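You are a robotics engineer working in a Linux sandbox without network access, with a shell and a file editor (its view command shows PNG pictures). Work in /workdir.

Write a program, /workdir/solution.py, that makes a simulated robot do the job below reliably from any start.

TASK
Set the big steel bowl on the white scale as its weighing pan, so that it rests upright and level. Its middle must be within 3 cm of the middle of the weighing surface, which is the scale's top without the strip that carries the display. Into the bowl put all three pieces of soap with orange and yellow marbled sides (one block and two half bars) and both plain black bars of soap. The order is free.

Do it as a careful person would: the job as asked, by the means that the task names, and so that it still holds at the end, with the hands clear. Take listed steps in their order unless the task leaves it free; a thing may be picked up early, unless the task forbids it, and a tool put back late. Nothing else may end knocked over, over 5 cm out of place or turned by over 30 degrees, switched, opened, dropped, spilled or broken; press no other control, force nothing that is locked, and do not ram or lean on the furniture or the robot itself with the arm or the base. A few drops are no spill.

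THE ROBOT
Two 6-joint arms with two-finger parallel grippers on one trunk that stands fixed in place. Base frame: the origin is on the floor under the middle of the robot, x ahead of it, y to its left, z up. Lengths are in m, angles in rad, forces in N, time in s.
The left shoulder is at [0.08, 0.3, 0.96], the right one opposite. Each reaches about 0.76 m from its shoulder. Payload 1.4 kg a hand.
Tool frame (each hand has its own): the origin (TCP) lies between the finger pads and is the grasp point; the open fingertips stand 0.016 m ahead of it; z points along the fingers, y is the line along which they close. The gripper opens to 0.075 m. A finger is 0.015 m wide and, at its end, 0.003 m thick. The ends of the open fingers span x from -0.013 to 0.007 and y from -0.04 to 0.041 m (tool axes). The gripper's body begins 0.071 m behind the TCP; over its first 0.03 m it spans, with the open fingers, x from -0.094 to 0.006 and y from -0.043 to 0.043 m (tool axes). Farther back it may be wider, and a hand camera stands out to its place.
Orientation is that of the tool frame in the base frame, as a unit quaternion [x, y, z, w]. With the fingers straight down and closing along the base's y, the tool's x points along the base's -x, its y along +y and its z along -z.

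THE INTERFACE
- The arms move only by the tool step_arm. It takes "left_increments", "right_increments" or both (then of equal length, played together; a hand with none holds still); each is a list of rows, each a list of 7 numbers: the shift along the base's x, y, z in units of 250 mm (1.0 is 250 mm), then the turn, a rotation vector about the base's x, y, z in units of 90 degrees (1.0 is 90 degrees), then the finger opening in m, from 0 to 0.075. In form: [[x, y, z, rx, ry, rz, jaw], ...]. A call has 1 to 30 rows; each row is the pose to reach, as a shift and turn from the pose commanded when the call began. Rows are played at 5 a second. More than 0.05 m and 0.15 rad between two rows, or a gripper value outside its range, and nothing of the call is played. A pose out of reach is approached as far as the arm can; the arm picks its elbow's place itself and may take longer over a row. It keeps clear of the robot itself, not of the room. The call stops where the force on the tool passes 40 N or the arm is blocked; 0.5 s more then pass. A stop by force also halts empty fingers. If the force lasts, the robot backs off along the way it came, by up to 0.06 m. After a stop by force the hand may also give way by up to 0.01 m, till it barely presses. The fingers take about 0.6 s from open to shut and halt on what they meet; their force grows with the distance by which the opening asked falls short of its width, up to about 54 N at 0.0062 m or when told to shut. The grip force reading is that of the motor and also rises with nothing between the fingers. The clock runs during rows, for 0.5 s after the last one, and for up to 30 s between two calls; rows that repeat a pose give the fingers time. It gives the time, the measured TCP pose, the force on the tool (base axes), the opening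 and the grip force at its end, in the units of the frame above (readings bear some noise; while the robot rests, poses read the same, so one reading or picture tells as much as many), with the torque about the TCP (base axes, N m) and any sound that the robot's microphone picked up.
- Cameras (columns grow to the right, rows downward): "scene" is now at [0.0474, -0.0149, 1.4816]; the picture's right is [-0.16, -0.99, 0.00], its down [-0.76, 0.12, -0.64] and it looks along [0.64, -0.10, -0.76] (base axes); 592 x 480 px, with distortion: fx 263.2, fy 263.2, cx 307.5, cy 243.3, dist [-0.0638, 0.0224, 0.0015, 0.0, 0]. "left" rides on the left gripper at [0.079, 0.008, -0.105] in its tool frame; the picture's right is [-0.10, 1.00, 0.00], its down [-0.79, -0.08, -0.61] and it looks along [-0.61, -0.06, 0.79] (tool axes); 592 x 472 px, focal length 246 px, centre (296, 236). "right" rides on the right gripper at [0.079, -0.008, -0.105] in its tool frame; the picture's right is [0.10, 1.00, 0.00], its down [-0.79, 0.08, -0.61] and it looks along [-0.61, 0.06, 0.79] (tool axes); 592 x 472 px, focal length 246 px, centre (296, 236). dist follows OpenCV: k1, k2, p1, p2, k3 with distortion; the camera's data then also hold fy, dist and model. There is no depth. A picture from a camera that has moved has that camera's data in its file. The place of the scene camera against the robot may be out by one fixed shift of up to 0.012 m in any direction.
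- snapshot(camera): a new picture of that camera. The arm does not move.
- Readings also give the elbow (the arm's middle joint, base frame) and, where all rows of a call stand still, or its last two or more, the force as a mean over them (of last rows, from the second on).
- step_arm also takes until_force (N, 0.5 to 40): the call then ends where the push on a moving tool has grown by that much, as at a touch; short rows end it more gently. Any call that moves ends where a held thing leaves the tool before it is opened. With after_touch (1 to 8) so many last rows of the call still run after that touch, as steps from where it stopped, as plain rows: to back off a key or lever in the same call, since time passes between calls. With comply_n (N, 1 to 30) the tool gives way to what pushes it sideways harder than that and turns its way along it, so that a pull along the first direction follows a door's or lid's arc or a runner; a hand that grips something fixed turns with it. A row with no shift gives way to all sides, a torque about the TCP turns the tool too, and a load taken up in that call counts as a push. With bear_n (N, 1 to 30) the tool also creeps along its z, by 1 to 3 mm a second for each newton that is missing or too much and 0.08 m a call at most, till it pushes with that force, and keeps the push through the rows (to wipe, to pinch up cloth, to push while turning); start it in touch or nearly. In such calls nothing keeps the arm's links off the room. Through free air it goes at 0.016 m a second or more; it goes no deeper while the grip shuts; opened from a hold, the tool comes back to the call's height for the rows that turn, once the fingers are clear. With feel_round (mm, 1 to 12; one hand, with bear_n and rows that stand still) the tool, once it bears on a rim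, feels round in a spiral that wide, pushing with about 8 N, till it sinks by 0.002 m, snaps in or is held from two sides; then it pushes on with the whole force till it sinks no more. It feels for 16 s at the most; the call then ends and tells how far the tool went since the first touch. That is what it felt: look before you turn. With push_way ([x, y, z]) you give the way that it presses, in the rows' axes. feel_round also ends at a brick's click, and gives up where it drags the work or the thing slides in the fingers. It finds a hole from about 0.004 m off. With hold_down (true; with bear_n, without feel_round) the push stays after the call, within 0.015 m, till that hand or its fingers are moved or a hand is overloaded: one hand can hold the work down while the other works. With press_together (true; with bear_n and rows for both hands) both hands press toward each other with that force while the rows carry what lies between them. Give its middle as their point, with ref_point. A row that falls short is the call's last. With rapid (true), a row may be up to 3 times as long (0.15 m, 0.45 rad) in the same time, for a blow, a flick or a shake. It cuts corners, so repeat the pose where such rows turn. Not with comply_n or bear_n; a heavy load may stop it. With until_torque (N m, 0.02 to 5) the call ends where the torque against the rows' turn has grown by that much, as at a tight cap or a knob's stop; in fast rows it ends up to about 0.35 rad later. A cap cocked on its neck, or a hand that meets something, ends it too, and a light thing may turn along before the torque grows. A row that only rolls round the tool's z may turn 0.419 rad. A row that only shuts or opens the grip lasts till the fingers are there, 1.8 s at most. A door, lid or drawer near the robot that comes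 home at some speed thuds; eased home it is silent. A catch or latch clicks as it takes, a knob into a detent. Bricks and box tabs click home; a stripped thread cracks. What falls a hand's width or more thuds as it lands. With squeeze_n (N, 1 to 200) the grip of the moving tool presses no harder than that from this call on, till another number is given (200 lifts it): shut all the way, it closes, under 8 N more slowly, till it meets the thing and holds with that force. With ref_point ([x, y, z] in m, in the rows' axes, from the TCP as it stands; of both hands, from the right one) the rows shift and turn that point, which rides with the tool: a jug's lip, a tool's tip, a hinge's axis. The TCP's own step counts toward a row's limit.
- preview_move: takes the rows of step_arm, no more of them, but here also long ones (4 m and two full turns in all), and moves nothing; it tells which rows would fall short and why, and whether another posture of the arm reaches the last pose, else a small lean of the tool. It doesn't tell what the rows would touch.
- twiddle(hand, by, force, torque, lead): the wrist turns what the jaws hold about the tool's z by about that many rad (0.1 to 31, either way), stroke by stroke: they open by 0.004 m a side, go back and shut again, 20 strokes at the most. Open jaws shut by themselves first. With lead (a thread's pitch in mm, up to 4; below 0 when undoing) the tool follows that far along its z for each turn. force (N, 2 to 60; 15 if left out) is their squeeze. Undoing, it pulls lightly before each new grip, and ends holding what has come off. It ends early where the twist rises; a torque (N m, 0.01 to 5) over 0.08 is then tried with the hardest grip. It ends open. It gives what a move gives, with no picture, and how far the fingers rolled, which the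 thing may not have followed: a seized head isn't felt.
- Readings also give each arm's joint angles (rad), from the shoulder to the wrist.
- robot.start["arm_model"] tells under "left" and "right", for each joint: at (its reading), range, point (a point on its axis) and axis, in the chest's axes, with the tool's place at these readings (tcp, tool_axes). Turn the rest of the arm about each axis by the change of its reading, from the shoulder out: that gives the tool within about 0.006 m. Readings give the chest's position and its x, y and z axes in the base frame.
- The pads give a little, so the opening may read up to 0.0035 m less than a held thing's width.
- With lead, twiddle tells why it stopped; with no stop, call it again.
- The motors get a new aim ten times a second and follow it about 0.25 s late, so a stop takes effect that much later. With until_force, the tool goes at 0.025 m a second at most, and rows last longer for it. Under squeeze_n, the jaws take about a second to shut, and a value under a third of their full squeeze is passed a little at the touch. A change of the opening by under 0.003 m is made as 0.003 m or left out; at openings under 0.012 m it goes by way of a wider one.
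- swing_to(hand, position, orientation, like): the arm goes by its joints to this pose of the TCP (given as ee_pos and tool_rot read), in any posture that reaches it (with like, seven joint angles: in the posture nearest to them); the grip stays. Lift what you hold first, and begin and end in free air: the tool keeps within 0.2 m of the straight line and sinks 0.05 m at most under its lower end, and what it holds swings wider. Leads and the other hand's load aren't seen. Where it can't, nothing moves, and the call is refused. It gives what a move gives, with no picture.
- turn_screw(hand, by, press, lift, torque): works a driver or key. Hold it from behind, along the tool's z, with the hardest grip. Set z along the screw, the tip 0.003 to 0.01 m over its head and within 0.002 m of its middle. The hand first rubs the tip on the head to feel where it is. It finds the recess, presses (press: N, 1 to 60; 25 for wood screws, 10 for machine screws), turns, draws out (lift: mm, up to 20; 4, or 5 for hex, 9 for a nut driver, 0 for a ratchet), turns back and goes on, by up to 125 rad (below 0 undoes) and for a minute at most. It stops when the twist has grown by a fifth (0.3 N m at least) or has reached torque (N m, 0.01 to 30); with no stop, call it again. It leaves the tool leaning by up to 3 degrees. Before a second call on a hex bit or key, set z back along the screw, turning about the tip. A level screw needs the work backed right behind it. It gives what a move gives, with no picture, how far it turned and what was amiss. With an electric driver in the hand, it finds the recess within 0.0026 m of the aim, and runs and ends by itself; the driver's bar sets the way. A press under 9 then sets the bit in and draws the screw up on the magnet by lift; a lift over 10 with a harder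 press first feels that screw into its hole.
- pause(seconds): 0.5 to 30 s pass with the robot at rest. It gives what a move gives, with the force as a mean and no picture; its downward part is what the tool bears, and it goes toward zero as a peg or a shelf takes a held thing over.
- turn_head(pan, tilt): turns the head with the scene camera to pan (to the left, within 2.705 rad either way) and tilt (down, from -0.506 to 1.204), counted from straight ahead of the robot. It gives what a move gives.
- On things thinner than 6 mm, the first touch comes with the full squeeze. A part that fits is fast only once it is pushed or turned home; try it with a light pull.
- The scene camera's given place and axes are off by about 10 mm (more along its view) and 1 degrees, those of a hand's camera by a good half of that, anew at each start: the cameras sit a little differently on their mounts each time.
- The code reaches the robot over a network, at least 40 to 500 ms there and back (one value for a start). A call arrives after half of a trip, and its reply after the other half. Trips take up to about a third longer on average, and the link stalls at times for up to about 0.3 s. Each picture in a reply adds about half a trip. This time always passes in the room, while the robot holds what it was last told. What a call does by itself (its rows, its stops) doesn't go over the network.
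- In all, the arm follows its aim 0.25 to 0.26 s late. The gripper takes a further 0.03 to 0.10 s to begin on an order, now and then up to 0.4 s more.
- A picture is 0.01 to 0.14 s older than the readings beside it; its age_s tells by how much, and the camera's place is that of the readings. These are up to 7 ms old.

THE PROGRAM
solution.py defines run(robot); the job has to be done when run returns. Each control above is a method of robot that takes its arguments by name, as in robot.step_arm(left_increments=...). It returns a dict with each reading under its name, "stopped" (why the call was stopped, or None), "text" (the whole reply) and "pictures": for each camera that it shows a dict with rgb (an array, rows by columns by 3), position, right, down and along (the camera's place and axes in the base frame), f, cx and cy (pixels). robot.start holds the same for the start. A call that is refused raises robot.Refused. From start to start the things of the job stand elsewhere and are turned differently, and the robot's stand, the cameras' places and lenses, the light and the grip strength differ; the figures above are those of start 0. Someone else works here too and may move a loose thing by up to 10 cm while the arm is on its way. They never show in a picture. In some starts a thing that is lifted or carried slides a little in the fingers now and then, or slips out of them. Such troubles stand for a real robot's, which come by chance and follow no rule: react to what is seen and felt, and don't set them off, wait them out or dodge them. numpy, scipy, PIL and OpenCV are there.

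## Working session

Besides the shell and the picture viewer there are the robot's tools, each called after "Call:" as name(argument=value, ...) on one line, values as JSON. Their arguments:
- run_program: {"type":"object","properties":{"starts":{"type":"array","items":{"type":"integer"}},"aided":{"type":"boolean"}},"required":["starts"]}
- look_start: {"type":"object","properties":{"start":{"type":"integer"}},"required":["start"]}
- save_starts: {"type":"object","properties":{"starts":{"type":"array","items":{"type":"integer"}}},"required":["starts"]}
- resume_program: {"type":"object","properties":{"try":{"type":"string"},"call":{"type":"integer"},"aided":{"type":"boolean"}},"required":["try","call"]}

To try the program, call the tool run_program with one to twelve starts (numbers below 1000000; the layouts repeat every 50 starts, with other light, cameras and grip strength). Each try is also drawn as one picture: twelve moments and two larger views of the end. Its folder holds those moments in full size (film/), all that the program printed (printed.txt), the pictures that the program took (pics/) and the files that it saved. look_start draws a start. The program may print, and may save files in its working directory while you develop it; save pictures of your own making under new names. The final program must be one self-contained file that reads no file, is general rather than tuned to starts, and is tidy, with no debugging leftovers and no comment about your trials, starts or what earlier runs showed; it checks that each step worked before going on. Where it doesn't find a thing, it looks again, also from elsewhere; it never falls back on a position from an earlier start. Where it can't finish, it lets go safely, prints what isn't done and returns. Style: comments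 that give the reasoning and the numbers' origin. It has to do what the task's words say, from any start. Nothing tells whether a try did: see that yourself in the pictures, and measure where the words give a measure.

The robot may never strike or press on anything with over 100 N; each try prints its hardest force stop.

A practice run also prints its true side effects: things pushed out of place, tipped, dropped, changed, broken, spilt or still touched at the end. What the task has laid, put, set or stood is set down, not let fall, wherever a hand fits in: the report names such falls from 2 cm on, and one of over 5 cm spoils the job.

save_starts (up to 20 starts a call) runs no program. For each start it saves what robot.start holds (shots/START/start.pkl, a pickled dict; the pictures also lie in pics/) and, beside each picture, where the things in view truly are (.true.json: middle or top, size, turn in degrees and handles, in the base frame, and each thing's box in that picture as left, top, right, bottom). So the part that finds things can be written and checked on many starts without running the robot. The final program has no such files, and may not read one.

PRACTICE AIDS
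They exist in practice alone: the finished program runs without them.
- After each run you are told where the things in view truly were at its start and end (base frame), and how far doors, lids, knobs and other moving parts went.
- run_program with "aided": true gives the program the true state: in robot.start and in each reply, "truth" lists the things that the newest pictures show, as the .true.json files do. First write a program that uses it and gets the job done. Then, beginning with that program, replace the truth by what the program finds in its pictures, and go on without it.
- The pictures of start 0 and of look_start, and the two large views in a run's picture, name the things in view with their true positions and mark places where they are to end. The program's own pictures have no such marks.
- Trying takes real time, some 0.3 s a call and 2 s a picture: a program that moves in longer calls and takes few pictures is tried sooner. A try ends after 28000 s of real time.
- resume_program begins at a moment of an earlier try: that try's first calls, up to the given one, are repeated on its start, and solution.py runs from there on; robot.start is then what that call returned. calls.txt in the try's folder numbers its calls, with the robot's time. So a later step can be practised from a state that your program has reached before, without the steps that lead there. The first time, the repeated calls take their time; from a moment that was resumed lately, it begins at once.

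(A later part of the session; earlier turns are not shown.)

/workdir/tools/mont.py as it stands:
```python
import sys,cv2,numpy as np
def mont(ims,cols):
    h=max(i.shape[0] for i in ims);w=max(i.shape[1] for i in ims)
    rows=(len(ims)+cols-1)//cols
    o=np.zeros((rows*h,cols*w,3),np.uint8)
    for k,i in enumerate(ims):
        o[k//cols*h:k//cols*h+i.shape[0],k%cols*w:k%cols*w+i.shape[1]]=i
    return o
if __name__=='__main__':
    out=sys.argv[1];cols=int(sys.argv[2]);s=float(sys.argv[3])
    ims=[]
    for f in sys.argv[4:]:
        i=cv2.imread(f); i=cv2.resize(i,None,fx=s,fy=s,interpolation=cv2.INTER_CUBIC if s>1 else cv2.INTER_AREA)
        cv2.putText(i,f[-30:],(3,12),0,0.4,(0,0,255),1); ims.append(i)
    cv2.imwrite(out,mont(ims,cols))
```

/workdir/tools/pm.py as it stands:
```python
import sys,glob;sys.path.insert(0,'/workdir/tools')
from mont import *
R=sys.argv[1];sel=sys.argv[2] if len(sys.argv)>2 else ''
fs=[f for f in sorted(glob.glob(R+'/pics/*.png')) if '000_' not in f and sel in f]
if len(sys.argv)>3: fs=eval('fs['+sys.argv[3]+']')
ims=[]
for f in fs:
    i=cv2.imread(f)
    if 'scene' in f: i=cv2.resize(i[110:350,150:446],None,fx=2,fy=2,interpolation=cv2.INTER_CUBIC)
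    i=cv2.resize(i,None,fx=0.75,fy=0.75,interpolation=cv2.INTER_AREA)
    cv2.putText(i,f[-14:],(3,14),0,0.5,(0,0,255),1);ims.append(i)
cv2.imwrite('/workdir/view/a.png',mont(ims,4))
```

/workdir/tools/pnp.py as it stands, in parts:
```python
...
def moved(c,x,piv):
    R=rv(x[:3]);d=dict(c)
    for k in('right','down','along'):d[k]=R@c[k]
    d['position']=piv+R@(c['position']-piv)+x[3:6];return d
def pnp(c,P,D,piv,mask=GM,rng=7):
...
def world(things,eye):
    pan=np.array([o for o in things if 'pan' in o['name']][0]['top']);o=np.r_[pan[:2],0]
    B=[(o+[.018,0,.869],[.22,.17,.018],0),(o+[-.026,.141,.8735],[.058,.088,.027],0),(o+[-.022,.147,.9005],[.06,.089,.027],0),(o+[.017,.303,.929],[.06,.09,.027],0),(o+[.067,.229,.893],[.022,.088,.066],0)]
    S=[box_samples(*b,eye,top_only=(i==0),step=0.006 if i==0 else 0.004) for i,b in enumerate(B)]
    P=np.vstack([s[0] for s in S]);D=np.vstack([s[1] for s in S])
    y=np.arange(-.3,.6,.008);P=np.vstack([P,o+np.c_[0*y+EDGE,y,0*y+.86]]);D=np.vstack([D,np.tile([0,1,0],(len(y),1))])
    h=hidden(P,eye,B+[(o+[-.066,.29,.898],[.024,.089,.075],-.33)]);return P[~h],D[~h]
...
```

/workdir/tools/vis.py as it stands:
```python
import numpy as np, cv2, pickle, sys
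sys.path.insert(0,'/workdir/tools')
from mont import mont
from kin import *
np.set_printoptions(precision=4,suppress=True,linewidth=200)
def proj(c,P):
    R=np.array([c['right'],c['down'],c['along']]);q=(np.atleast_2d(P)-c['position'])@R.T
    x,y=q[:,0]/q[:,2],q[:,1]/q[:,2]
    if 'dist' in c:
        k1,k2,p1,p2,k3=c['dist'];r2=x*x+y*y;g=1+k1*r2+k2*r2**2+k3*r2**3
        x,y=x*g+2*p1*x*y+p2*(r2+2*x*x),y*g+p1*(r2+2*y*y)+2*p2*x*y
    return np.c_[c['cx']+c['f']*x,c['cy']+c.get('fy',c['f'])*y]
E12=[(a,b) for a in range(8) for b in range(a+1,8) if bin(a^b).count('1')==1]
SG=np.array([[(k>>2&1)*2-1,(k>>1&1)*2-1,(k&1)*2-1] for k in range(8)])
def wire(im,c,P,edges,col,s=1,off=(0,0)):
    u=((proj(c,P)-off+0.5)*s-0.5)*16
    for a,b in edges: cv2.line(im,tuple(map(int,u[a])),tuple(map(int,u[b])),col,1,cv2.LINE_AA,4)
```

View /workdir/runs/008_start5/film.png

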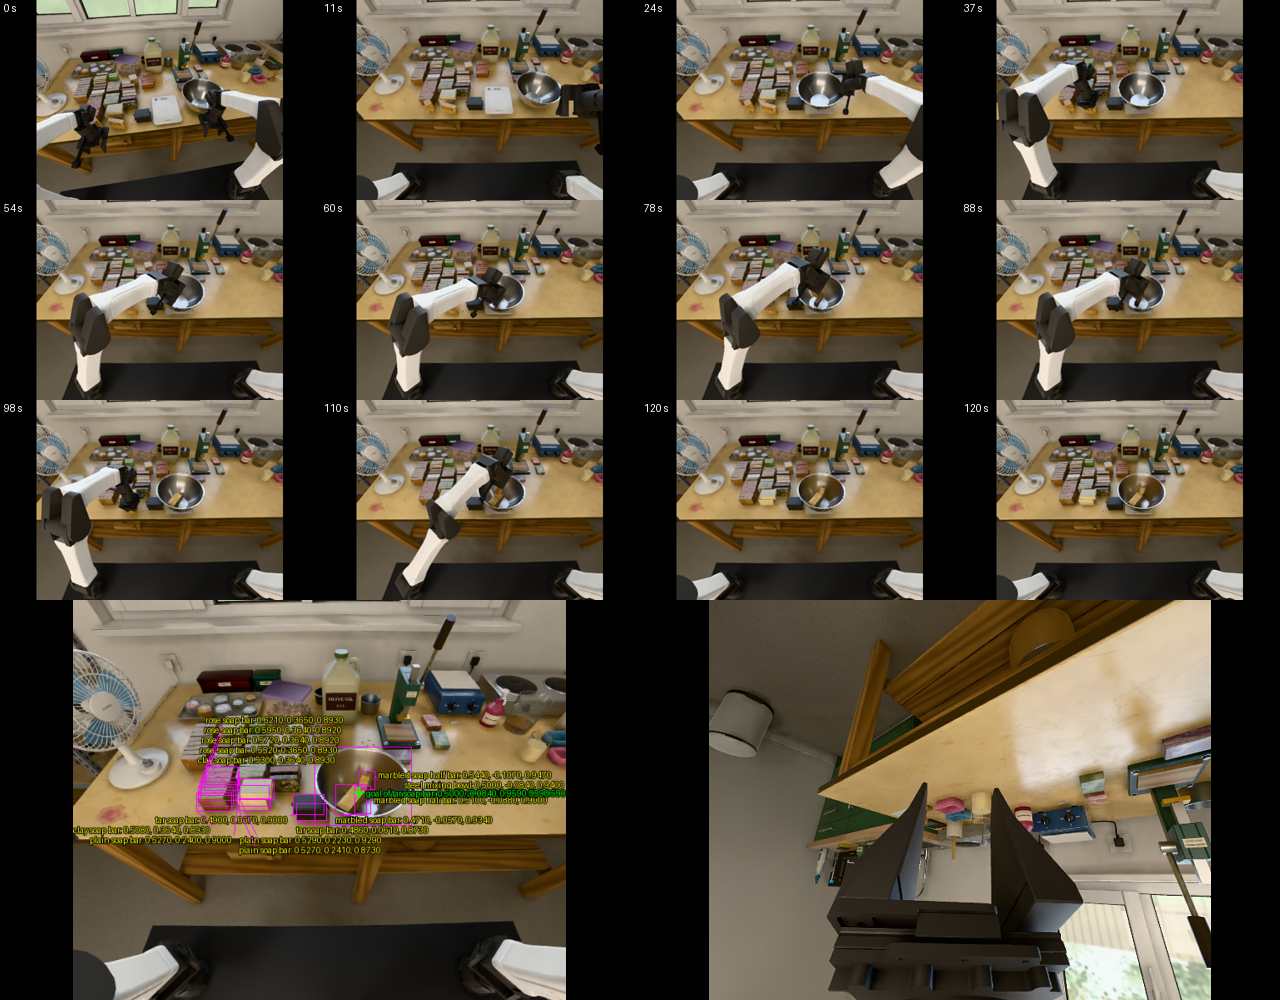

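```bash
cd /workdir; head -20 runs/008_start5/printed.txt | cut -c1-260; python -c "
import json,glob
for f in sorted(glob.glob('shots/5/pics/*.true.json')):
    d=json.load(open(f)); print(f)
    for o in (d if isinstance(d,list) else d.get('things',d)): print('  ',o)
"; grep -l honey -r shots/*/pics/*.true.json | wc -l
```

```text
0.0663 1.27 every row is in reach
0.0573 1.19 every row is in reach
0.0481 1.11 every row is in reach
0.0435 1.07 every row is in reach
0.039 1.02 every row is in reach
0.0344 0.97 every row is in reach
0.0298 0.92 every row is in reach
0.0251 0.87 every row is in reach
0.0205 0.81 every row is in reach
0.0113 0.66 every row is in reach
['left hand out of reach, approached as far as the arm can: row 18 (row 18: joint 4 at its end (1 is at the shoulder); short by 0.025 m and 0.14 rad)'] None {'az': np.float64(-0.25833501491310223), 'q2': np.float64(0.49810706722566234), 'q3': np.float64(1.0653
  reached [-0.5  0.3 -0.2]
  reached [-1.9  0.8 -3.7]
41.8 left [0.4395 0.2106 0.9204] err [-1.1  0.1 -6. ] [ 0.1  0.5 -0. ] F [-3.1, 0.5, -0.1] T [0.09, -0.07, 0.01] w 0.0227 53.7  ['left_mean force: [-3.64, 0.93, -0.5]', 'right_mean force: [1.91, -0.36, 1.58]']
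  reached [-0.7 -0.4 -2.2]
    [ 1.2  0.  -2.9] 0.9949 [5.3, -4.8, 1.5]
    [ 0.5 -0.2 -5.7] 0.9892 [5.4, -4.7, 1.7]
    [ 0.7  1.4 -5.6] 0.9836 [1.7, -1.6, -0.1]
    [-0.2 -0.4 -5.1] 0.9785 [4.8, -5.8, 1.8]
    [ 1.2 -0.6 -5.5] 0.973 [8.4, -7.8, 2.4]
shots/5/pics/000_left.true.json
   {'name': 'steel mixing bowl', 'centre': [0.54, -0.31, 0.922], 'size': [0.26, 0.256, 0.125], 'yaw': -90.0, 'tilt': 0, 'foot_top_z': [0.86, 0.985]}
   {'name': 'kitchen scale pan', 'top': [0.512, -0.08, 0.878], 'size': [0.146, 0.14], 'yaw': 90.0}
   {'name': 'marbled soap half bar', 'centre': [0.446, 0.21, 0.916], 'size': [0.093, 0.052, 0.038], 'yaw': -90.0, 'tilt': 0, 'foot_top_z': [0.897, 0.935], 'box': [115, 385, 258, 450]}
   {'name': 'marbled soap half bar', 'centre': [0.445, 0.209, 0.879], 'size': [0.094, 0.051, 0.039], 'yaw': -90.0, 'tilt': 0, 'foot_top_z': [0.86, 0.899], 'box': [221, 341, 262, 386]}
   {'name': 'marbled soap bar', 'centre': [0.453, 0.327, 0.904], 'size': [0.049, 0.056, 0.089], 'yaw': 93.0, 'tilt': 0, 'foot_top_z': [0.86, 0.949], 'box': [310, 321, 364, 353]}
   {'name': 'tar soap bar', 'centre': [0.49, 0.067, 0.9], 'size': [0.089, 0.06, 0.027], 'yaw': -90.0, 'tilt': 0, 'foot_top_z': [0.887, 0.914], 'box': [0, 393, 130, 453]}
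   {'name': 'tar soap bar', 'centre': [0.486, 0.061, 0.873], 'size': [0.088, 0.058, 0.027], 'yaw': -90.0, 'tilt': 0, 'foot_top_z': [0.86, 0.887], 'box': [12, 366, 132, 408]}
   {'name': 'clay soap bar', 'centre': [0.508, 0.364, 0.893], 'size': [0.083, 0.02, 0.065], 'yaw': -90.0, 'tilt': 0, 'foot_top_z': [0.86, 0.925]}
   {'name': 'plain soap bar', 'centre': [0.527, 0.241, 0.873], 'size': [0.089, 0.058, 0.025], 'yaw': -90.0, 'tilt': 0, 'foot_top_z': [0.86, 0.885], 'box': [258, 366, 285, 392]}
   {'name': 'plain soap bar', 'centre': [0.527, 0.24, 0.9], 'size': [0.089, 0.06, 0.03], 'yaw': -90.0, 'tilt': 0, 'foot_top_z': [0.885, 0.916]}
   {'name': 'clay soap bar', 'centre': [0.53, 0.364, 0.893], 'size': [0.087, 0.023, 0.065], 'yaw': -90.0, 'tilt': 0, 'foot_top_z': [0.86, 0.925]}
   {'name': 'plain soap bar', 'centre': [0.529, 0.223, 0.929], 'size': [0.09, 0.06, 0.027], 'yaw': -90.0, 'tilt': 0, 'foot_top_z': [0.916, 0.942]}
   {'name': 'rose soap bar', 'centre': [0.552, 0.365, 0.893], 'size': [0.09, 0.02, 0.065], 'yaw': -90.0, 'tilt': 0, 'foot_top_z': [0.86, 0.925]}
   {'name': 'rose soap bar', 'centre': [0.572, 0.364, 0.892], 'size': [0.09, 0.02, 0.064], 'yaw': -90.0, 'tilt': 0, 'foot_top_z': [0.86, 0.924]}
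   {'name': 'sage soap bar', 'centre': [0.595, 0.26, 0.893], 'size': [0.09, 0.023, 0.067], 'yaw': -90.0, 'tilt': 0, 'foot_top_z': [0.86, 0.927]}
   {'name': 'rose soap bar', 'centre': [0.595, 0.364, 0.892], 'size': [0.089, 0.025, 0.065], 'yaw': -90.0, 'tilt': 0, 'foot_top_z': [0.86, 0.925]}
shots/5/pics/000_right.true.json
   {'name': 'steel mixing bowl', 'centre': [0.54, -0.31, 0.922], 'size': [0.26, 0.256, 0.125], 'yaw': -90.0, 'tilt': 0, 'foot_top_z': [0.86, 0.985], 'box': [126, 371, 328, 472]}
   {'name': 'kitchen scale pan', 'top': [0.512, -0.08, 0.878], 'size': [0.146, 0.14], 'yaw': 90.0}
   {'name': 'marbled soap half bar', 'centre': [0.446, 0.21, 0.916], 'size': [0.093, 0.052, 0.038], 'yaw': -90.0, 'tilt': 0, 'foot_top_z': [0.897, 0.935]}
   {'name': 'marbled soap half bar', 'centre': [0.445, 0.209, 0.879], 'size': [0.094, 0.051, 0.039], 'yaw': -90.0, 'tilt': 0, 'foot_top_z': [0.86, 0.899]}
   {'name': 'marbled soap bar', 'centre': [0.453, 0.327, 0.904], 'size': [0.049, 0.056, 0.089], 'yaw': 93.0, 'tilt': 0, 'foot_top_z': [0.86, 0.949]}
   {'name': 'tar soap bar', 'centre': [0.49, 0.067, 0.9], 'size': [0.089, 0.06, 0.027], 'yaw': -90.0, 'tilt': 0, 'foot_top_z': [0.887, 0.914], 'box': [581, 414, 592, 434]}
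   {'name': 'tar soap bar', 'centre': [0.486, 0.061, 0.873], 'size': [0.088, 0.058, 0.027], 'yaw': -90.0, 'tilt': 0, 'foot_top_z': [0.86, 0.887], 'box': [566, 386, 592, 417]}
   {'name': 'clay soap bar', 'centre': [0.508, 0.364, 0.893], 'size': [0.083, 0.02, 0.065], 'yaw': -90.0, 'tilt': 0, 'foot_top_z': [0.86, 0.925]}
   {'name': 'plain soap bar', 'centre': [0.527, 0.241, 0.873], 'size': [0.089, 0.058, 0.025], 'yaw': -90.0, 'tilt': 0, 'foot_top_z': [0.86, 0.885]}
   {'name': 'plain soap bar', 'centre': [0.527, 0.24, 0.9], 'size': [0.089, 0.06, 0.03], 'yaw': -90.0, 'tilt': 0, 'foot_top_z': [0.885, 0.916]}
   {'name': 'clay soap bar', 'centre': [0.53, 0.364, 0.893], 'size': [0.087, 0.023, 0.065], 'yaw': -90.0, 'tilt': 0, 'foot_top_z': [0.86, 0.925]}
   {'name': 'plain soap bar', 'centre': [0.529, 0.223, 0.929], 'size': [0.09, 0.06, 0.027], 'yaw': -90.0, 'tilt': 0, 'foot_top_z': [0.916, 0.942]}
   {'name': 'rose soap bar', 'centre': [0.552, 0.365, 0.893], 'size': [0.09, 0.02, 0.065], 'yaw': -90.0, 'tilt': 0, 'foot_top_z': [0.86, 0.925]}
   {'name': 'rose soap bar', 'centre': [0.572, 0.364, 0.892], 'size': [0.09, 0.02, 0.064], 'yaw': -90.0, 'tilt': 0, 'foot_top_z': [0.86, 0.924]}
   {'name': 'sage soap bar', 'centre': [0.595, 0.26, 0.893], 'size': [0.09, 0.023, 0.067], 'yaw': -90.0, 'tilt': 0, 'foot_top_z': [0.86, 0.927]}
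   {'name': 'rose soap bar', 'centre': [0.595, 0.364, 0.892], 'size': [0.089, 0.025, 0.065], 'yaw': -90.0, 'tilt': 0, 'foot_top_z': [0.86, 0.925]}
shots/5/pics/000_scene.true.json
   {'name': 'steel mixing bowl', 'centre': [0.54, -0.31, 0.922], 'size': [0.26, 0.256, 0.125], 'yaw': -90.0, 'tilt': 0, 'foot_top_z': [0.86, 0.985], 'box': [349, 187, 449, 271]}
   {'name': 'kitchen scale pan', 'top': [0.512, -0.08, 0.878], 'size': [0.146, 0.14], 'yaw': 90.0}
   {'name': 'marbled soap half bar', 'centre': [0.446, 0.21, 0.916], 'size': [0.093, 0.052, 0.038], 'yaw': -90.0, 'tilt': 0, 'foot_top_z': [0.897, 0.935], 'box': [169, 282, 213, 304]}
   {'name': 'marbled soap half bar', 'centre': [0.445, 0.209, 0.879], 'size': [0.094, 0.051, 0.039], 'yaw': -90.0, 'tilt': 0, 'foot_top_z': [0.86, 0.899], 'box': [175, 296, 218, 312]}
   {'name': 'marbled soap bar', 'centre': [0.453, 0.327, 0.904], 'size': [0.049, 0.056, 0.089], 'yaw': 93.0, 'tilt': 0, 'foot_top_z': [0.86, 0.949], 'box': [128, 278, 159, 306]}
   {'name': 'tar soap bar', 'centre': [0.49, 0.067, 0.9], 'size': [0.089, 0.06, 0.027], 'yaw': -90.0, 'tilt': 0, 'foot_top_z': [0.887, 0.914], 'box': [235, 260, 273, 289]}
   {'name': 'tar soap bar', 'centre': [0.486, 0.061, 0.873], 'size': [0.088, 0.058, 0.027], 'yaw': -90.0, 'tilt': 0, 'foot_top_z': [0.86, 0.887], 'box': [240, 267, 277, 296]}
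   {'name': 'clay soap bar', 'centre': [0.508, 0.364, 0.893], 'size': [0.083, 0.02, 0.065], 'yaw': -90.0, 'tilt': 0, 'foot_top_z': [0.86, 0.925], 'box': [127, 271, 158, 295]}
   {'name': 'plain soap bar', 'centre': [0.527, 0.241, 0.873], 'size': [0.089, 0.058, 0.025], 'yaw': -90.0, 'tilt': 0, 'foot_top_z': [0.86, 0.885], 'box': [168, 273, 207, 290]}
   {'name': 'plain soap bar', 'centre': [0.527, 0.24, 0.9], 'size': [0.089, 0.06, 0.03], 'yaw': -90.0, 'tilt': 0, 'foot_top_z': [0.885, 0.916], 'box': [163, 260, 204, 285]}
   {'name': 'clay soap bar', 'centre': [0.53, 0.364, 0.893], 'size': [0.087, 0.023, 0.065], 'yaw': -90.0, 'tilt': 0, 'foot_top_z': [0.86, 0.925], 'box': [142, 264, 160, 286]}
   {'name': 'plain soap bar', 'centre': [0.529, 0.223, 0.929], 'size': [0.09, 0.06, 0.027], 'yaw': -90.0, 'tilt': 0, 'foot_top_z': [0.916, 0.942], 'box': [167, 248, 209, 277]}
   {'name': 'rose soap bar', 'centre': [0.552, 0.365, 0.893], 'size': [0.09, 0.02, 0.065], 'yaw': -90.0, 'tilt': 0, 'foot_top_z': [0.86, 0.925], 'box': [140, 257, 162, 278]}
   {'name': 'rose soap bar', 'centre': [0.572, 0.364, 0.892], 'size': [0.09, 0.02, 0.064], 'yaw': -90.0, 'tilt': 0, 'foot_top_z': [0.86, 0.924], 'box': [132, 252, 163, 272]}
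   {'name': 'sage soap bar', 'centre': [0.595, 0.26, 0.893], 'size': [0.09, 0.023, 0.067], 'yaw': -90.0, 'tilt': 0, 'foot_top_z': [0.86, 0.927], 'box': [160, 239, 199, 262]}
   {'name': 'rose soap bar', 'centre': [0.595, 0.364, 0.892], 'size': [0.089, 0.025, 0.065], 'yaw': -90.0, 'tilt': 0, 'foot_top_z': [0.86, 0.925], 'box': [121, 244, 165, 266]}
0
```

```bash
cd /workdir; cp solution.py exp/e4_full.py; cat > solution.py <<'E'
def run(robot):
    robot.pause(seconds=1)
E
tail -50 runs/008_start5/printed.txt | cut -c1-330
```

```text
  reached [-0.7 -0.4 -2.2]
    [ 1.2  0.  -2.9] 0.9949 [5.3, -4.8, 1.5]
    [ 0.5 -0.2 -5.7] 0.9892 [5.4, -4.7, 1.7]
    [ 0.7  1.4 -5.6] 0.9836 [1.7, -1.6, -0.1]
    [-0.2 -0.4 -5.1] 0.9785 [4.8, -5.8, 1.8]
    [ 1.2 -0.6 -5.5] 0.973 [8.4, -7.8, 2.4]
    [-0.4  0.4 -6. ] 0.967 [7.1, -5.2, 1.7]
    [-0.2  0.  -4.7] 0.9623 [4.0, -4.1, 1.2]
    [ 1.6 -1.2 -3.3] 0.959 [4.2, -4.0, 1.6]
    [ 1.6 -1.6 -2.9] 0.9561 [5.5, -4.8, 2.1]
   truth [('steel mixing bowl', [0.499, -0.079, 0.941], -93.0, 0, [0.878, 1.003])]
   truth [('marbled soap half bar', [0.453, -0.04, 0.956], -18.0, 30, [0.913, 0.999]), ('marbled soap half bar', [0.445, 0.209, 0.879], -90.0, 0, [0.86, 0.899]), ('marbled soap bar', [0.453, 0.327, 0.904], 93.0, 0, [0.86, 0.949])]
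59.5 left [ 0.4512 -0.0269  0.9511] err [ 2.6 -7.7 -0.2] [-0.8 -1.  -0.1] F [3.0, -3.4, 0.5] T [-0.09, -0.08, 0.03] w 0.0447 0.0  ['left_mean force: [3.68, -3.99, 0.92]', 'right_mean force: [1.26, -0.29, 1.09]']
   truth [('steel mixing bowl', [0.499, -0.079, 0.94], -93.0, 0, [0.878, 1.003])]
   truth [('marbled soap half bar', [0.506, -0.08, 0.9], -11.0, 1, [0.88, 0.92]), ('marbled soap half bar', [0.445, 0.209, 0.879], -90.0, 0, [0.86, 0.899]), ('marbled soap bar', [0.453, 0.327, 0.904], 93.0, 0, [0.86, 0.949])]
['left hand out of reach, approached as far as the arm can: row 11 (row 11: joint 4 at its end (1 is at the shoulder); short by 0.009 m and 0.017 rad)'] None {'az': np.float64(0.08611277878819545), 'q2': np.float64(0.4714955765245109), 'q3': np.float64(0.9661098671240936), 'q4': np.float64(1.568673176312758), 'yaw': np.float64(-
  reached [0.8 1.1 3.2]
  reached [-0.6  0.6 -1.8]
72.0 left [0.4487 0.3244 0.9279] err [-1.   3.1  2.4] [-0.  -0.5 -0.5] F [0.5, -0.2, 0.6] T [0.06, -0.01, -0.01] w 0.043 52.7  ['left_mean force: [0.97, 0.08, 0.28]', 'right_mean force: [1.28, -0.27, 1.13]']
["left hand out of reach, approached as far as the arm can: row 11 (row 11: the arm can't take that pose from this posture; short by 0.01 m and 0.017 rad)"] None {'az': np.float64(-0.7062641428954007), 'q2': np.float64(0.8333961515803796), 'q3': np.float64(0.2401710078601731), 'q4': np.float64(1.3680351613316177), 'yaw': np.floa
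  reached [-1.   0.1  4.5]
    [ -0.7   0.  -13.4] 1.0211 [5.8, -4.5, 1.2]
    [  0.   -0.1 -10. ] 1.0111 [9.0, -8.0, 4.0]
    [-0.3 -0.2 -7.4] 1.0037 [7.0, -4.7, 1.5]
    [ 0.3 -0.3 -6.3] 0.9974 [7.5, -6.7, 1.4]
    [-0.9  0.6 -5.4] 0.992 [5.8, -5.3, 1.0]
    [ 0.3 -0.4 -4. ] 0.988 [7.0, -4.9, 1.4]
    [ 0.7 -0.2 -0.5] 0.9875 [8.1, -5.8, 3.2]
    [ 2.5 -2.5 -1. ] 0.9865 [5.9, -5.3, 3.9]
    [ 2.6 -1.1 -0.8] 0.9857 [3.9, -3.6, 4.4]
    [-1.4 -0.3 -0.3] 0.9854 [4.5, -2.5, 4.5]
    [ 0.7  0.5 -0.7] 0.9847 [-1.6, 0.2, 2.6]
   truth [('steel mixing bowl', [0.499, -0.079, 0.94], -93.0, 0, [0.878, 1.003])]
   truth [('marbled soap half bar', [0.509, -0.083, 0.9], -11.0, 1, [0.88, 0.92]), ('marbled soap half bar', [0.445, 0.209, 0.879], -90.0, 0, [0.86, 0.899]), ('marbled soap bar', [0.484, -0.066, 0.965], 111.0, 27, [0.91, 1.021])]
92.0 left [ 0.471  -0.0531  0.9706] err [ 2.7 -0.9 14.6] [-1.7 -2.1  0.3] F [0.7, -1.0, 1.3] T [0.04, 0.04, 0.01] w 0.0651 0.0  ['left_mean force: [1.25, -1.17, 0.96]', 'right_mean force: [0.97, -0.23, 0.55]']
   truth [('steel mixing bowl', [0.499, -0.079, 0.94], -92.0, 0, [0.878, 1.003])]
   truth [('marbled soap half bar', [0.509, -0.083, 0.9], -11.0, 1, [0.88, 0.92]), ('marbled soap half bar', [0.445, 0.209, 0.879], -90.0, 0, [0.86, 0.899]), ('marbled soap bar', [0.469, -0.053, 0.934], 42.0, 96, [0.895, 0.972])]
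['left hand out of reach, approached as far as the arm can: row 9 (row 9: joint 4 at its end (1 is at the shoulder); short by 0.02 m and 0.122 rad)'] None {'az': np.float64(-0.25833501491310223), 'q2': np.float64(0.5245463070455219), 'q3': np.float64(0.9544140267981355), 'q4': np.float64(1.6749627649701844), 'yaw': np.float64(-0
  reached [-0.1  1.1  2. ]
  reached [ 0.9 -0.4  0.2]
103.7 left [0.4403 0.2103 0.8752] err [ 0.9 -1.1  9.4] [-0.3 -0.7 -0.3] F [3.3, -1.0, 2.8] T [0.0, 0.06, -0.03] w 0.0214 52.6  ['left_mean force: [3.16, -0.37, 2.53]', 'right_mean force: [0.78, -0.26, 0.44]']
["left hand out of reach, approached as far as the arm can: row 11 (row 11: the arm can't take that pose from this posture; short by 0.021 m and 0.087 rad)"] None {'az': np.float64(-0.7064766282009752), 'q2': np.float64(0.9439727543242246), 'q3': np.float64(0.2401710078601731), 'q4': np.float64(1.257459225553437), 'yaw': np.floa
  reached [ 0.4 -0.2  0.7]
   truth [('steel mixing bowl', [0.5, -0.084, 0.94], -95.0, 0, [0.878, 1.003])]
   truth [('marbled soap half bar', [0.51, -0.088, 0.9], -13.0, 1, [0.88, 0.92]), ('marbled soap half bar', [0.508, -0.084, 1.005], -18.0, 31, [0.962, 1.049]), ('marbled soap bar', [0.472, -0.058, 0.934], 40.0, 96, [0.895, 0.972])]
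113.0 left [ 0.5051 -0.0818  1.013 ] err [ 1.8  0.9 -0.3] [-0.3 -0.6  0.5] F [-1.7, 2.1, 0.3] T [-0.06, 0.0, -0.06] w 0.0496 0.0  ['left_mean force: [-1.55, 2.19, 0.02]', 'right_mean force: [0.59, -0.47, 0.48]']
   truth [('steel mixing bowl', [0.5, -0.084, 0.94], -95.0, 0, [0.878, 1.003])]
   truth [('marbled soap half bar', [0.51, -0.088, 0.9], -13.0, 1, [0.88, 0.92]), ('marbled soap half bar', [0.544, -0.107, 0.947], -1.0, 36, [0.901, 0.994]), ('marbled soap bar', [0.471, -0.057, 0.934], 42.0, 95, [0.896, 0.971])]
   truth [('steel mixing bowl', [0.5, -0.084, 0.94], -95.0, 0, [0.878, 1.003])]
   truth [('marbled soap half bar', [0.51, -0.088, 0.9], -13.0, 1, [0.88, 0.92]), ('marbled soap half bar', [0.544, -0.107, 0.947], -1.0, 36, [0.901, 0.994]), ('marbled soap bar', [0.471, -0.057, 0.934], 42.0, 95, [0.896, 0.971])]
```

Call:
resume_program(try="008_start5", call=78, aided=true)

```text
start 5: the program ran to its end; ended at 95 s after 1 calls; force stops 0; side effects: none; picture: runs/009_start5/film.png
truly, at the start (base frame, m): steel mixing bowl middle [0.54, -0.31, 0.922], turned -90.0 degrees; kitchen scale pan top [0.512, -0.08, 0.878], turned 90.0 degrees; marbled soap half bar middle [0.446, 0.21, 0.916], turned -90.0 degrees; marbled soap half bar middle [0.445, 0.209, 0.879], turned -90.0 degrees; marbled soap bar middle [0.453, 0.327, 0.904], turned 93.0 degrees; tar soap bar middle [0.49, 0.067, 0.9], turned -90.0 degrees; tar soap bar middle [0.486, 0.061, 0.873], turned -90.0 degrees; clay soap bar middle [0.508, 0.364, 0.893], turned -90.0 degrees; plain soap bar middle [0.527, 0.241, 0.873], turned -90.0 degrees; plain soap bar middle [0.527, 0.24, 0.9], turned -90.0 degrees; clay soap bar middle [0.53, 0.364, 0.893], turned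 -90.0 degrees; plain soap bar middle [0.529, 0.223, 0.929], turned -90.0 degrees; rose soap bar middle [0.552, 0.365, 0.893], turned -90.0 degrees; rose soap bar middle [0.572, 0.364, 0.892], turned -90.0 degrees; sage soap bar middle [0.595, 0.26, 0.893], turned -90.0 degrees; rose soap bar middle [0.595, 0.364, 0.892], turned -90.0 degrees
truly, at the end (base frame, m): steel mixing bowl middle [0.499, -0.079, 0.94], turned -92.0 degrees; marbled soap half bar middle [0.509, -0.083, 0.9], turned -11.0 degrees; marbled soap half bar middle [0.445, 0.209, 0.879], turned -90.0 degrees; marbled soap bar middle [0.469, -0.053, 0.934], turned 42.0 degrees; tar soap bar middle [0.49, 0.067, 0.9], turned -90.0 degrees; tar soap bar middle [0.486, 0.061, 0.873], turned -90.0 degrees; kitchen scale middle [0.53, -0.08, 0.869], turned 90.0 degrees; charcoal soap bar middle [0.579, 0.149, 0.893], turned -90.0 degrees; plum soap bar middle [0.615, 0.152, 0.894], turned -90.0 degrees; plain soap bar middle [0.529, 0.223, 0.929], turned -90.0 degrees; butter soap bar middle [0.644, 0.146, 0.894], turned -90.0 degrees; plain soap bar middle [0.527, 0.24, 0.9], turned -90.0 degrees; madder soap bar middle [0.766, 0.022, 0.882], turned -90.0 degrees; plain soap bar middle [0.527, 0.241, 0.873], turned -90.0 degrees; fresh lavender soap bar middle [0.725, -0.25, 0.872], turned -86.0 degrees
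truly, parts that move: press ram slides from 0 (shut) to 38 (open) mm: -0 at the start, -0 to -0 on the way, -0 at the end; press lever turns from 0 (shut) to 90 (open) degrees: -0 at the start, -0 to -0 on the way, -0 at the end; kitchen scale tare button slides from 0 (shut) to 2 (open) mm: -0 at the start, -0 to -0 on the way, -0 at the end
```

Call:
resume_program(try="008_start5", call=90, aided=true)

```text
start 5: the program ran to its end; ended at 113 s after 1 calls; force stops 0; side effects: honey soap is still touched; picture: runs/010_start5/film.png
truly, at the start (base frame, m): steel mixing bowl middle [0.54, -0.31, 0.922], turned -90.0 degrees; kitchen scale pan top [0.512, -0.08, 0.878], turned 90.0 degrees; marbled soap half bar middle [0.446, 0.21, 0.916], turned -90.0 degrees; marbled soap half bar middle [0.445, 0.209, 0.879], turned -90.0 degrees; marbled soap bar middle [0.453, 0.327, 0.904], turned 93.0 degrees; tar soap bar middle [0.49, 0.067, 0.9], turned -90.0 degrees; tar soap bar middle [0.486, 0.061, 0.873], turned -90.0 degrees; clay soap bar middle [0.508, 0.364, 0.893], turned -90.0 degrees; plain soap bar middle [0.527, 0.241, 0.873], turned -90.0 degrees; plain soap bar middle [0.527, 0.24, 0.9], turned -90.0 degrees; clay soap bar middle [0.53, 0.364, 0.893], turned -90.0 degrees; plain soap bar middle [0.529, 0.223, 0.929], turned -90.0 degrees; rose soap bar middle [0.552, 0.365, 0.893], turned -90.0 degrees; rose soap bar middle [0.572, 0.364, 0.892], turned -90.0 degrees; sage soap bar middle [0.595, 0.26, 0.893], turned -90.0 degrees; rose soap bar middle [0.595, 0.364, 0.892], turned -90.0 degrees
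truly, at the end (base frame, m): steel mixing bowl middle [0.5, -0.084, 0.94], turned -95.0 degrees; marbled soap half bar middle [0.51, -0.088, 0.9], turned -13.0 degrees; marbled soap half bar middle [0.508, -0.084, 1.005], turned -18.0 degrees; marbled soap bar middle [0.472, -0.058, 0.934], turned 40.0 degrees; tar soap bar middle [0.49, 0.067, 0.9], turned -90.0 degrees; tar soap bar middle [0.486, 0.061, 0.873], turned -90.0 degrees; kitchen scale middle [0.53, -0.08, 0.869], turned 90.0 degrees; butter soap bar middle [0.644, 0.146, 0.894], turned -90.0 degrees; fresh lavender soap bar middle [0.725, -0.25, 0.872], turned -86.0 degrees; butter soap bar middle [0.675, 0.149, 0.894], turned -90.0 degrees; plain soap bar middle [0.529, 0.223, 0.929], turned -90.0 degrees; herb soap slice middle [0.702, 0.155, 0.893], turned -90.0 degrees; berry soap bar middle [0.726, 0.155, 0.898], turned -90.0 degrees; plum soap bar middle [0.753, 0.159, 0.892], turned -90.0 degrees; sage soap bar middle [0.595, 0.26, 0.893], turned -90.0 degrees; sage soap bar middle [0.619, 0.259, 0.893], turned -90.0 degrees
```

```bash
cd /workdir; python tools/pm.py runs/007_start1 left 0:12; ls runs/007_start1/pics | head -50; cat exp/e3.py; python - <<'E'
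import cv2,sys
sys.path.insert(0,'tools')
from mont import mont
import glob
ims=[]
for r in ('007_start1','007_start15','007_start5','008_start5'):
    f=sorted(glob.glob(f'runs/{r}/pics/*scene.png'))[-1]
    ims.append(cv2.resize(cv2.imread(f)[160:310,130:450],None,fx=2.6,fy=2.6,interpolation=cv2.INTER_CUBIC))
cv2.imwrite('view/b.png',mont(ims,2))
E
```

```text
000_left.json
000_left.png
000_right.json
000_right.png
000_scene.json
000_scene.png
010_scene.json
010_scene.png
013_left.json
013_left.png
016_left.json
016_left.png
018_left.json
018_left.png
021_left.json
021_left.png
023_left.json
023_left.png
026_left.json
026_left.png
028_left.json
028_left.png
031_left.json
031_left.png
033_left.json
033_left.png
036_left.json
036_left.png
038_left.json
038_left.png
041_left.json
041_left.png
044_left.json
044_left.png
046_left.json
046_left.png
def run(robot):
    x=X(robot); rise(x); x.head(0,0.9)
    jgo(x,'left',[0.25,0.5,1.1],ori(0.7,0.6));jgo(x,'right',[0.25,-0.5,1.1],ori(-0.7,0.6))
    a=x.snap('scene'); pan=np.array(T(a,'pan')[0]['top'])
    jgo(x,'left',[0.35,0.3,1.1],ori(0,0.6))
    for dx,dy,z,yaw,tilt,roll in [(-.13,.36,1.02,0,.2,0),(-.1,.25,1.02,-.2,.3,0),(-.1,.25,1.02,-.2,.3,.9),(-.1,.25,1.02,-.2,.3,1.7),(-.1,.25,1.02,-.2,.3,0),(-.1,.25,1.02,-.2,.3,-.9),(-.1,.25,1.02,-.2,.3,-1.7),(-.1,.25,1.02,-.2,.3,0),
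         (-.07,.14,1.02,-.4,.5,0),(-.05,.14,1.02,-1.1,.7,0),(-.03,.0,1.02,-.6,.8,0),(-.03,.0,1.02,-.6,.8,1.2),(-.03,.0,1.02,-.6,.8,-1.2),(-.15,.14,1.0,-.4,.1,0)]:
        jgo(x,'left',[pan[0]+dx,pan[1]+dy,z],ori(yaw,tilt,roll));x.snap('left')
    x.save()
```

View /workdir/view/a.png

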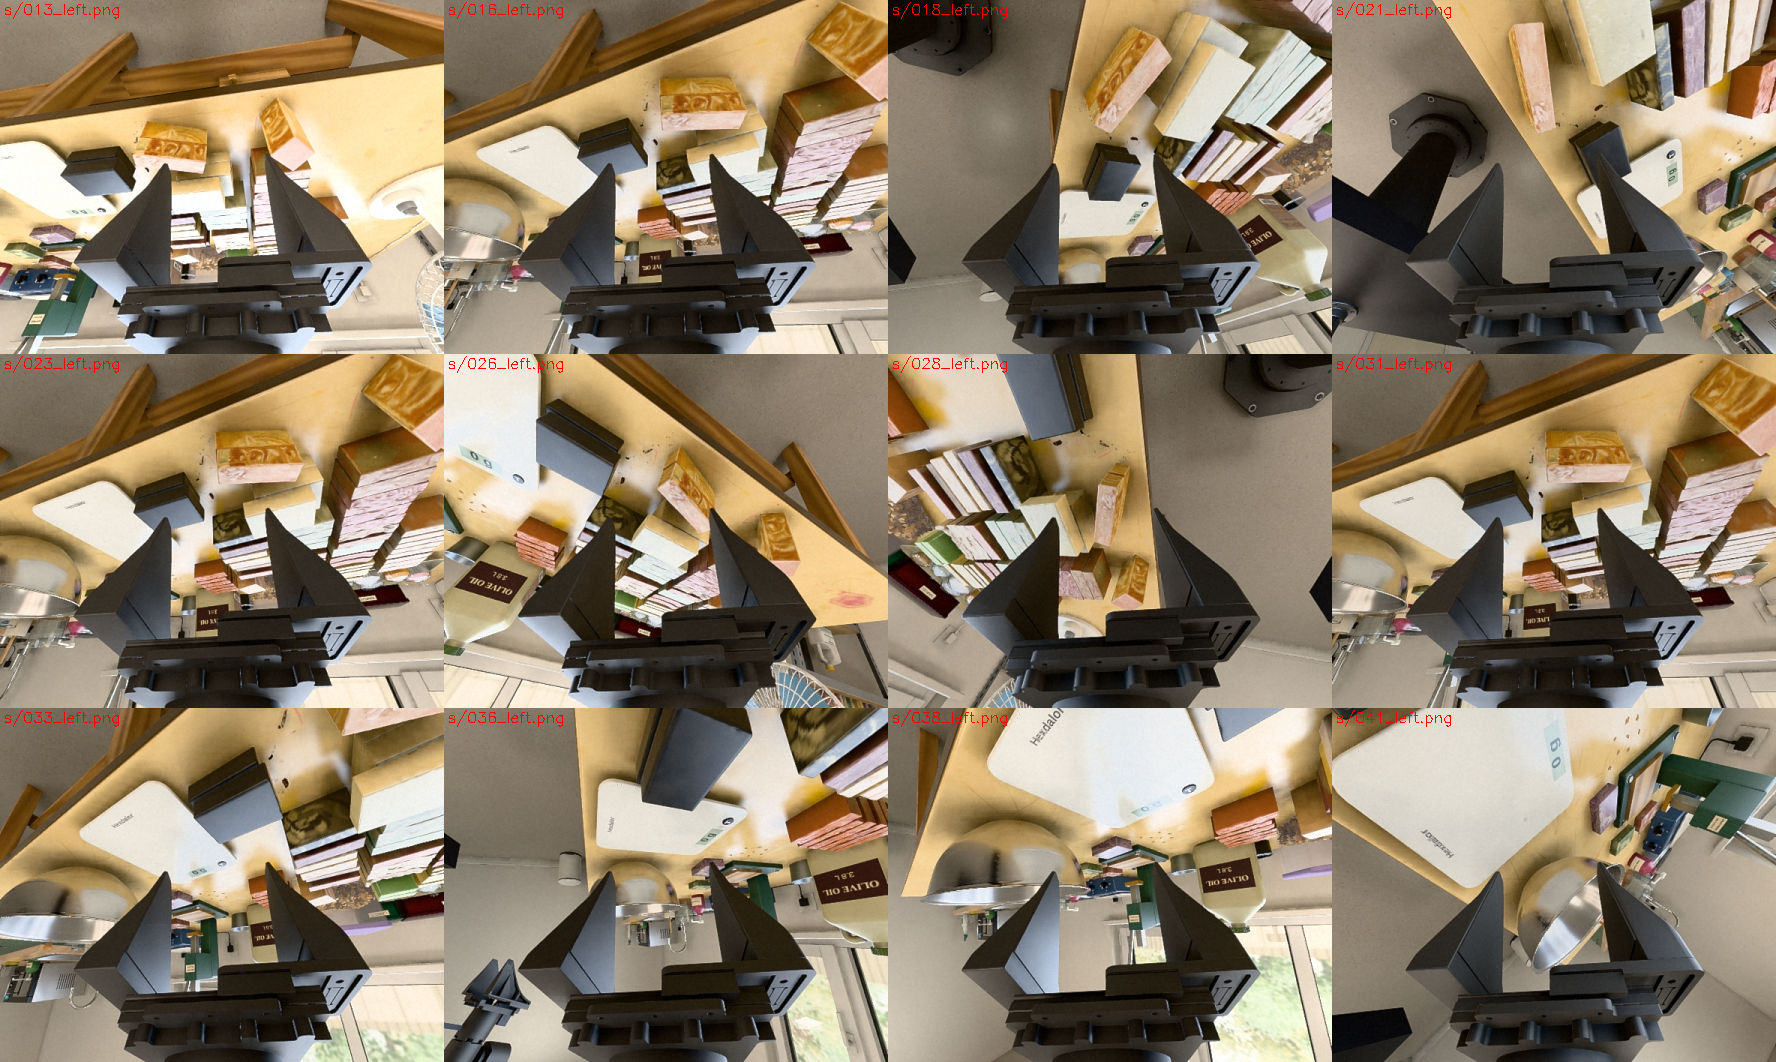

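View /workdir/view/b.png

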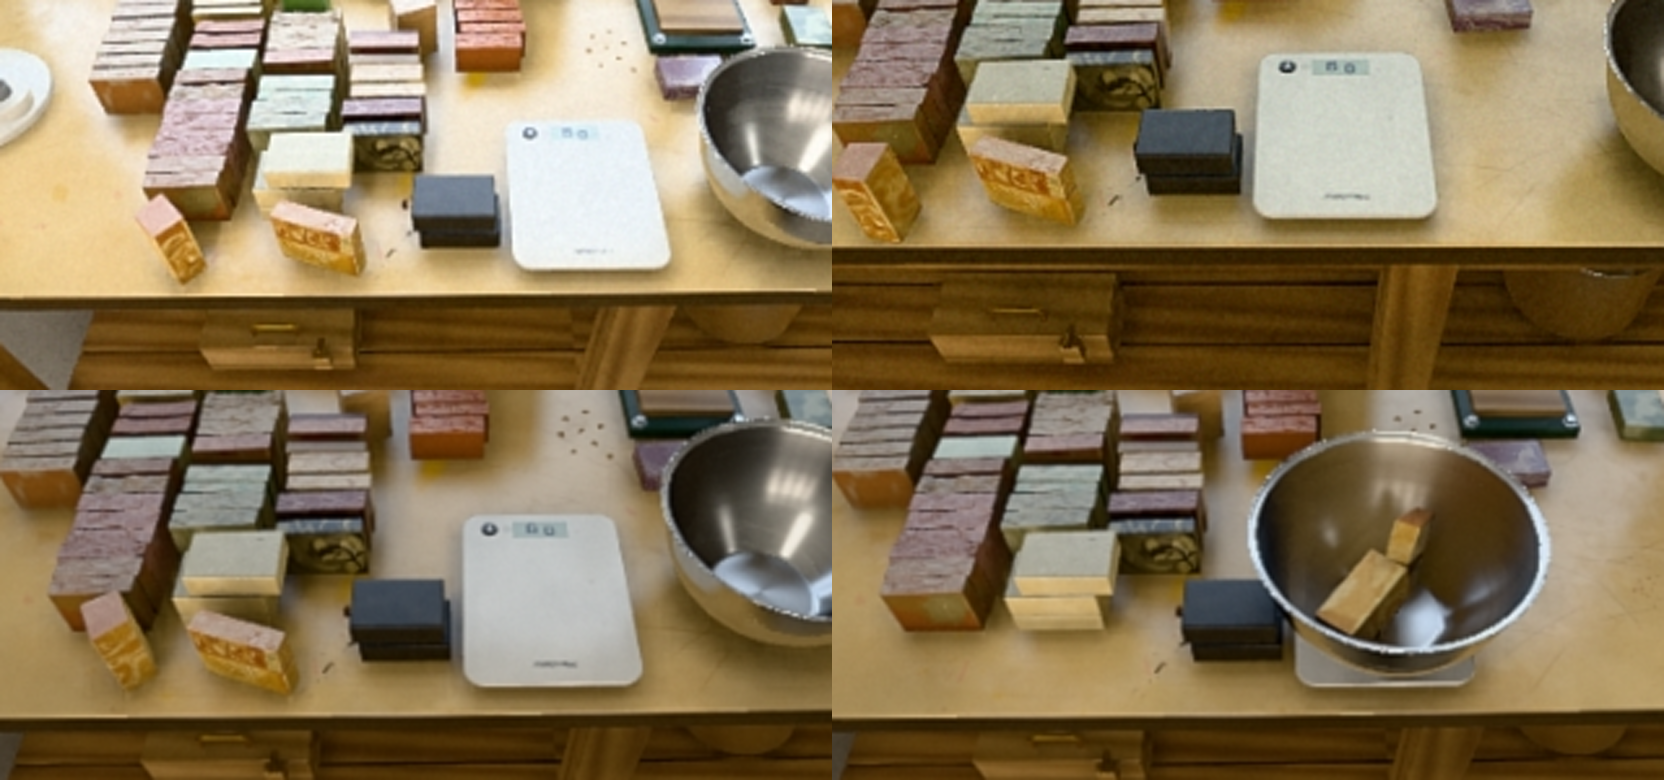

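```bash
cd /workdir; cat > /tmp/prof.py <<'E'
import sys;sys.path.insert(0,'/workdir/tools')
from pnp import *
ims=[]
for run,ks in(('007_start1',(10,)),('007_start5',(9,10)),('007_start15',(10,))):
    L=pickle.load(open(f'/workdir/runs/{run}/log.pkl','rb'));S=[a for a in L if 'state' in a and 'left' in a['pictures']]
    th=L[0]['truth'];b=np.array([o for o in th if 'bowl' in o['name']][0]['centre'])
    for k in ks:
        c=S[k]['pictures']['left'];c={kk:(np.array(v) if kk in('position','right','down','along') else v) for kk,v in c.items()}
        P,D=world(th,c['position']);piv=np.array(S[k]['state']['left_ee_pos'])
        a=np.linspace(0,2*np.pi,160,endpoint=False);rim=np.c_[b[0]+.128*np.cos(a),b[1]+.128*np.sin(a),.983+0*a]
        r=pnp(c,P,D,piv);d=moved(c,r[2],piv);print(run,k,r)
        im=cv2.resize(c['rgb'][...,::-1],None,fx=2,fy=2,interpolation=cv2.INTER_CUBIC)
        for h,rr in[(0,.05),(.012,.07),(.025,.083),(.05,.1),(.075,.111),(.1,.118),(.123,.129)]:
            Q=np.c_[b[0]+rr*np.cos(a),b[1]+rr*np.sin(a),.86+h+0*a];wire(im,d,Q,[(i,i+1) for i in range(0,159,2)],(0,0,255),2)
        u=proj(d,b)[0]*2;x0=int(np.clip(u[0]-330,0,1184-660));y0=int(np.clip(u[1]-220,0,944-440));ims.append(im[y0:y0+440,x0:x0+660])
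cv2.imwrite('/workdir/view/a.png',mont(ims,2))
E
python /tmp/prof.py
```

```text
007_start1 10 (np.float64(90.3536105793439), np.int64(157), array([ 0.0775, -0.0281, -0.0224, -0.0079,  0.0019, -0.0017]))
007_start5 9 (np.float64(180.77380970260506), np.int64(315), array([ 0.0281, -0.0131, -0.014 ,  0.0062, -0.0051,  0.0002]))
007_start5 10 (np.float64(65.11698093695263), np.int64(97), array([ 0.0419, -0.0374,  0.0083, -0.0058, -0.0039,  0.0038]))
007_start15 10 (np.float64(90.9092112488343), np.int64(174), array([ 0.0295,  0.0728,  0.0442, -0.002 ,  0.0057, -0.0149]))
```

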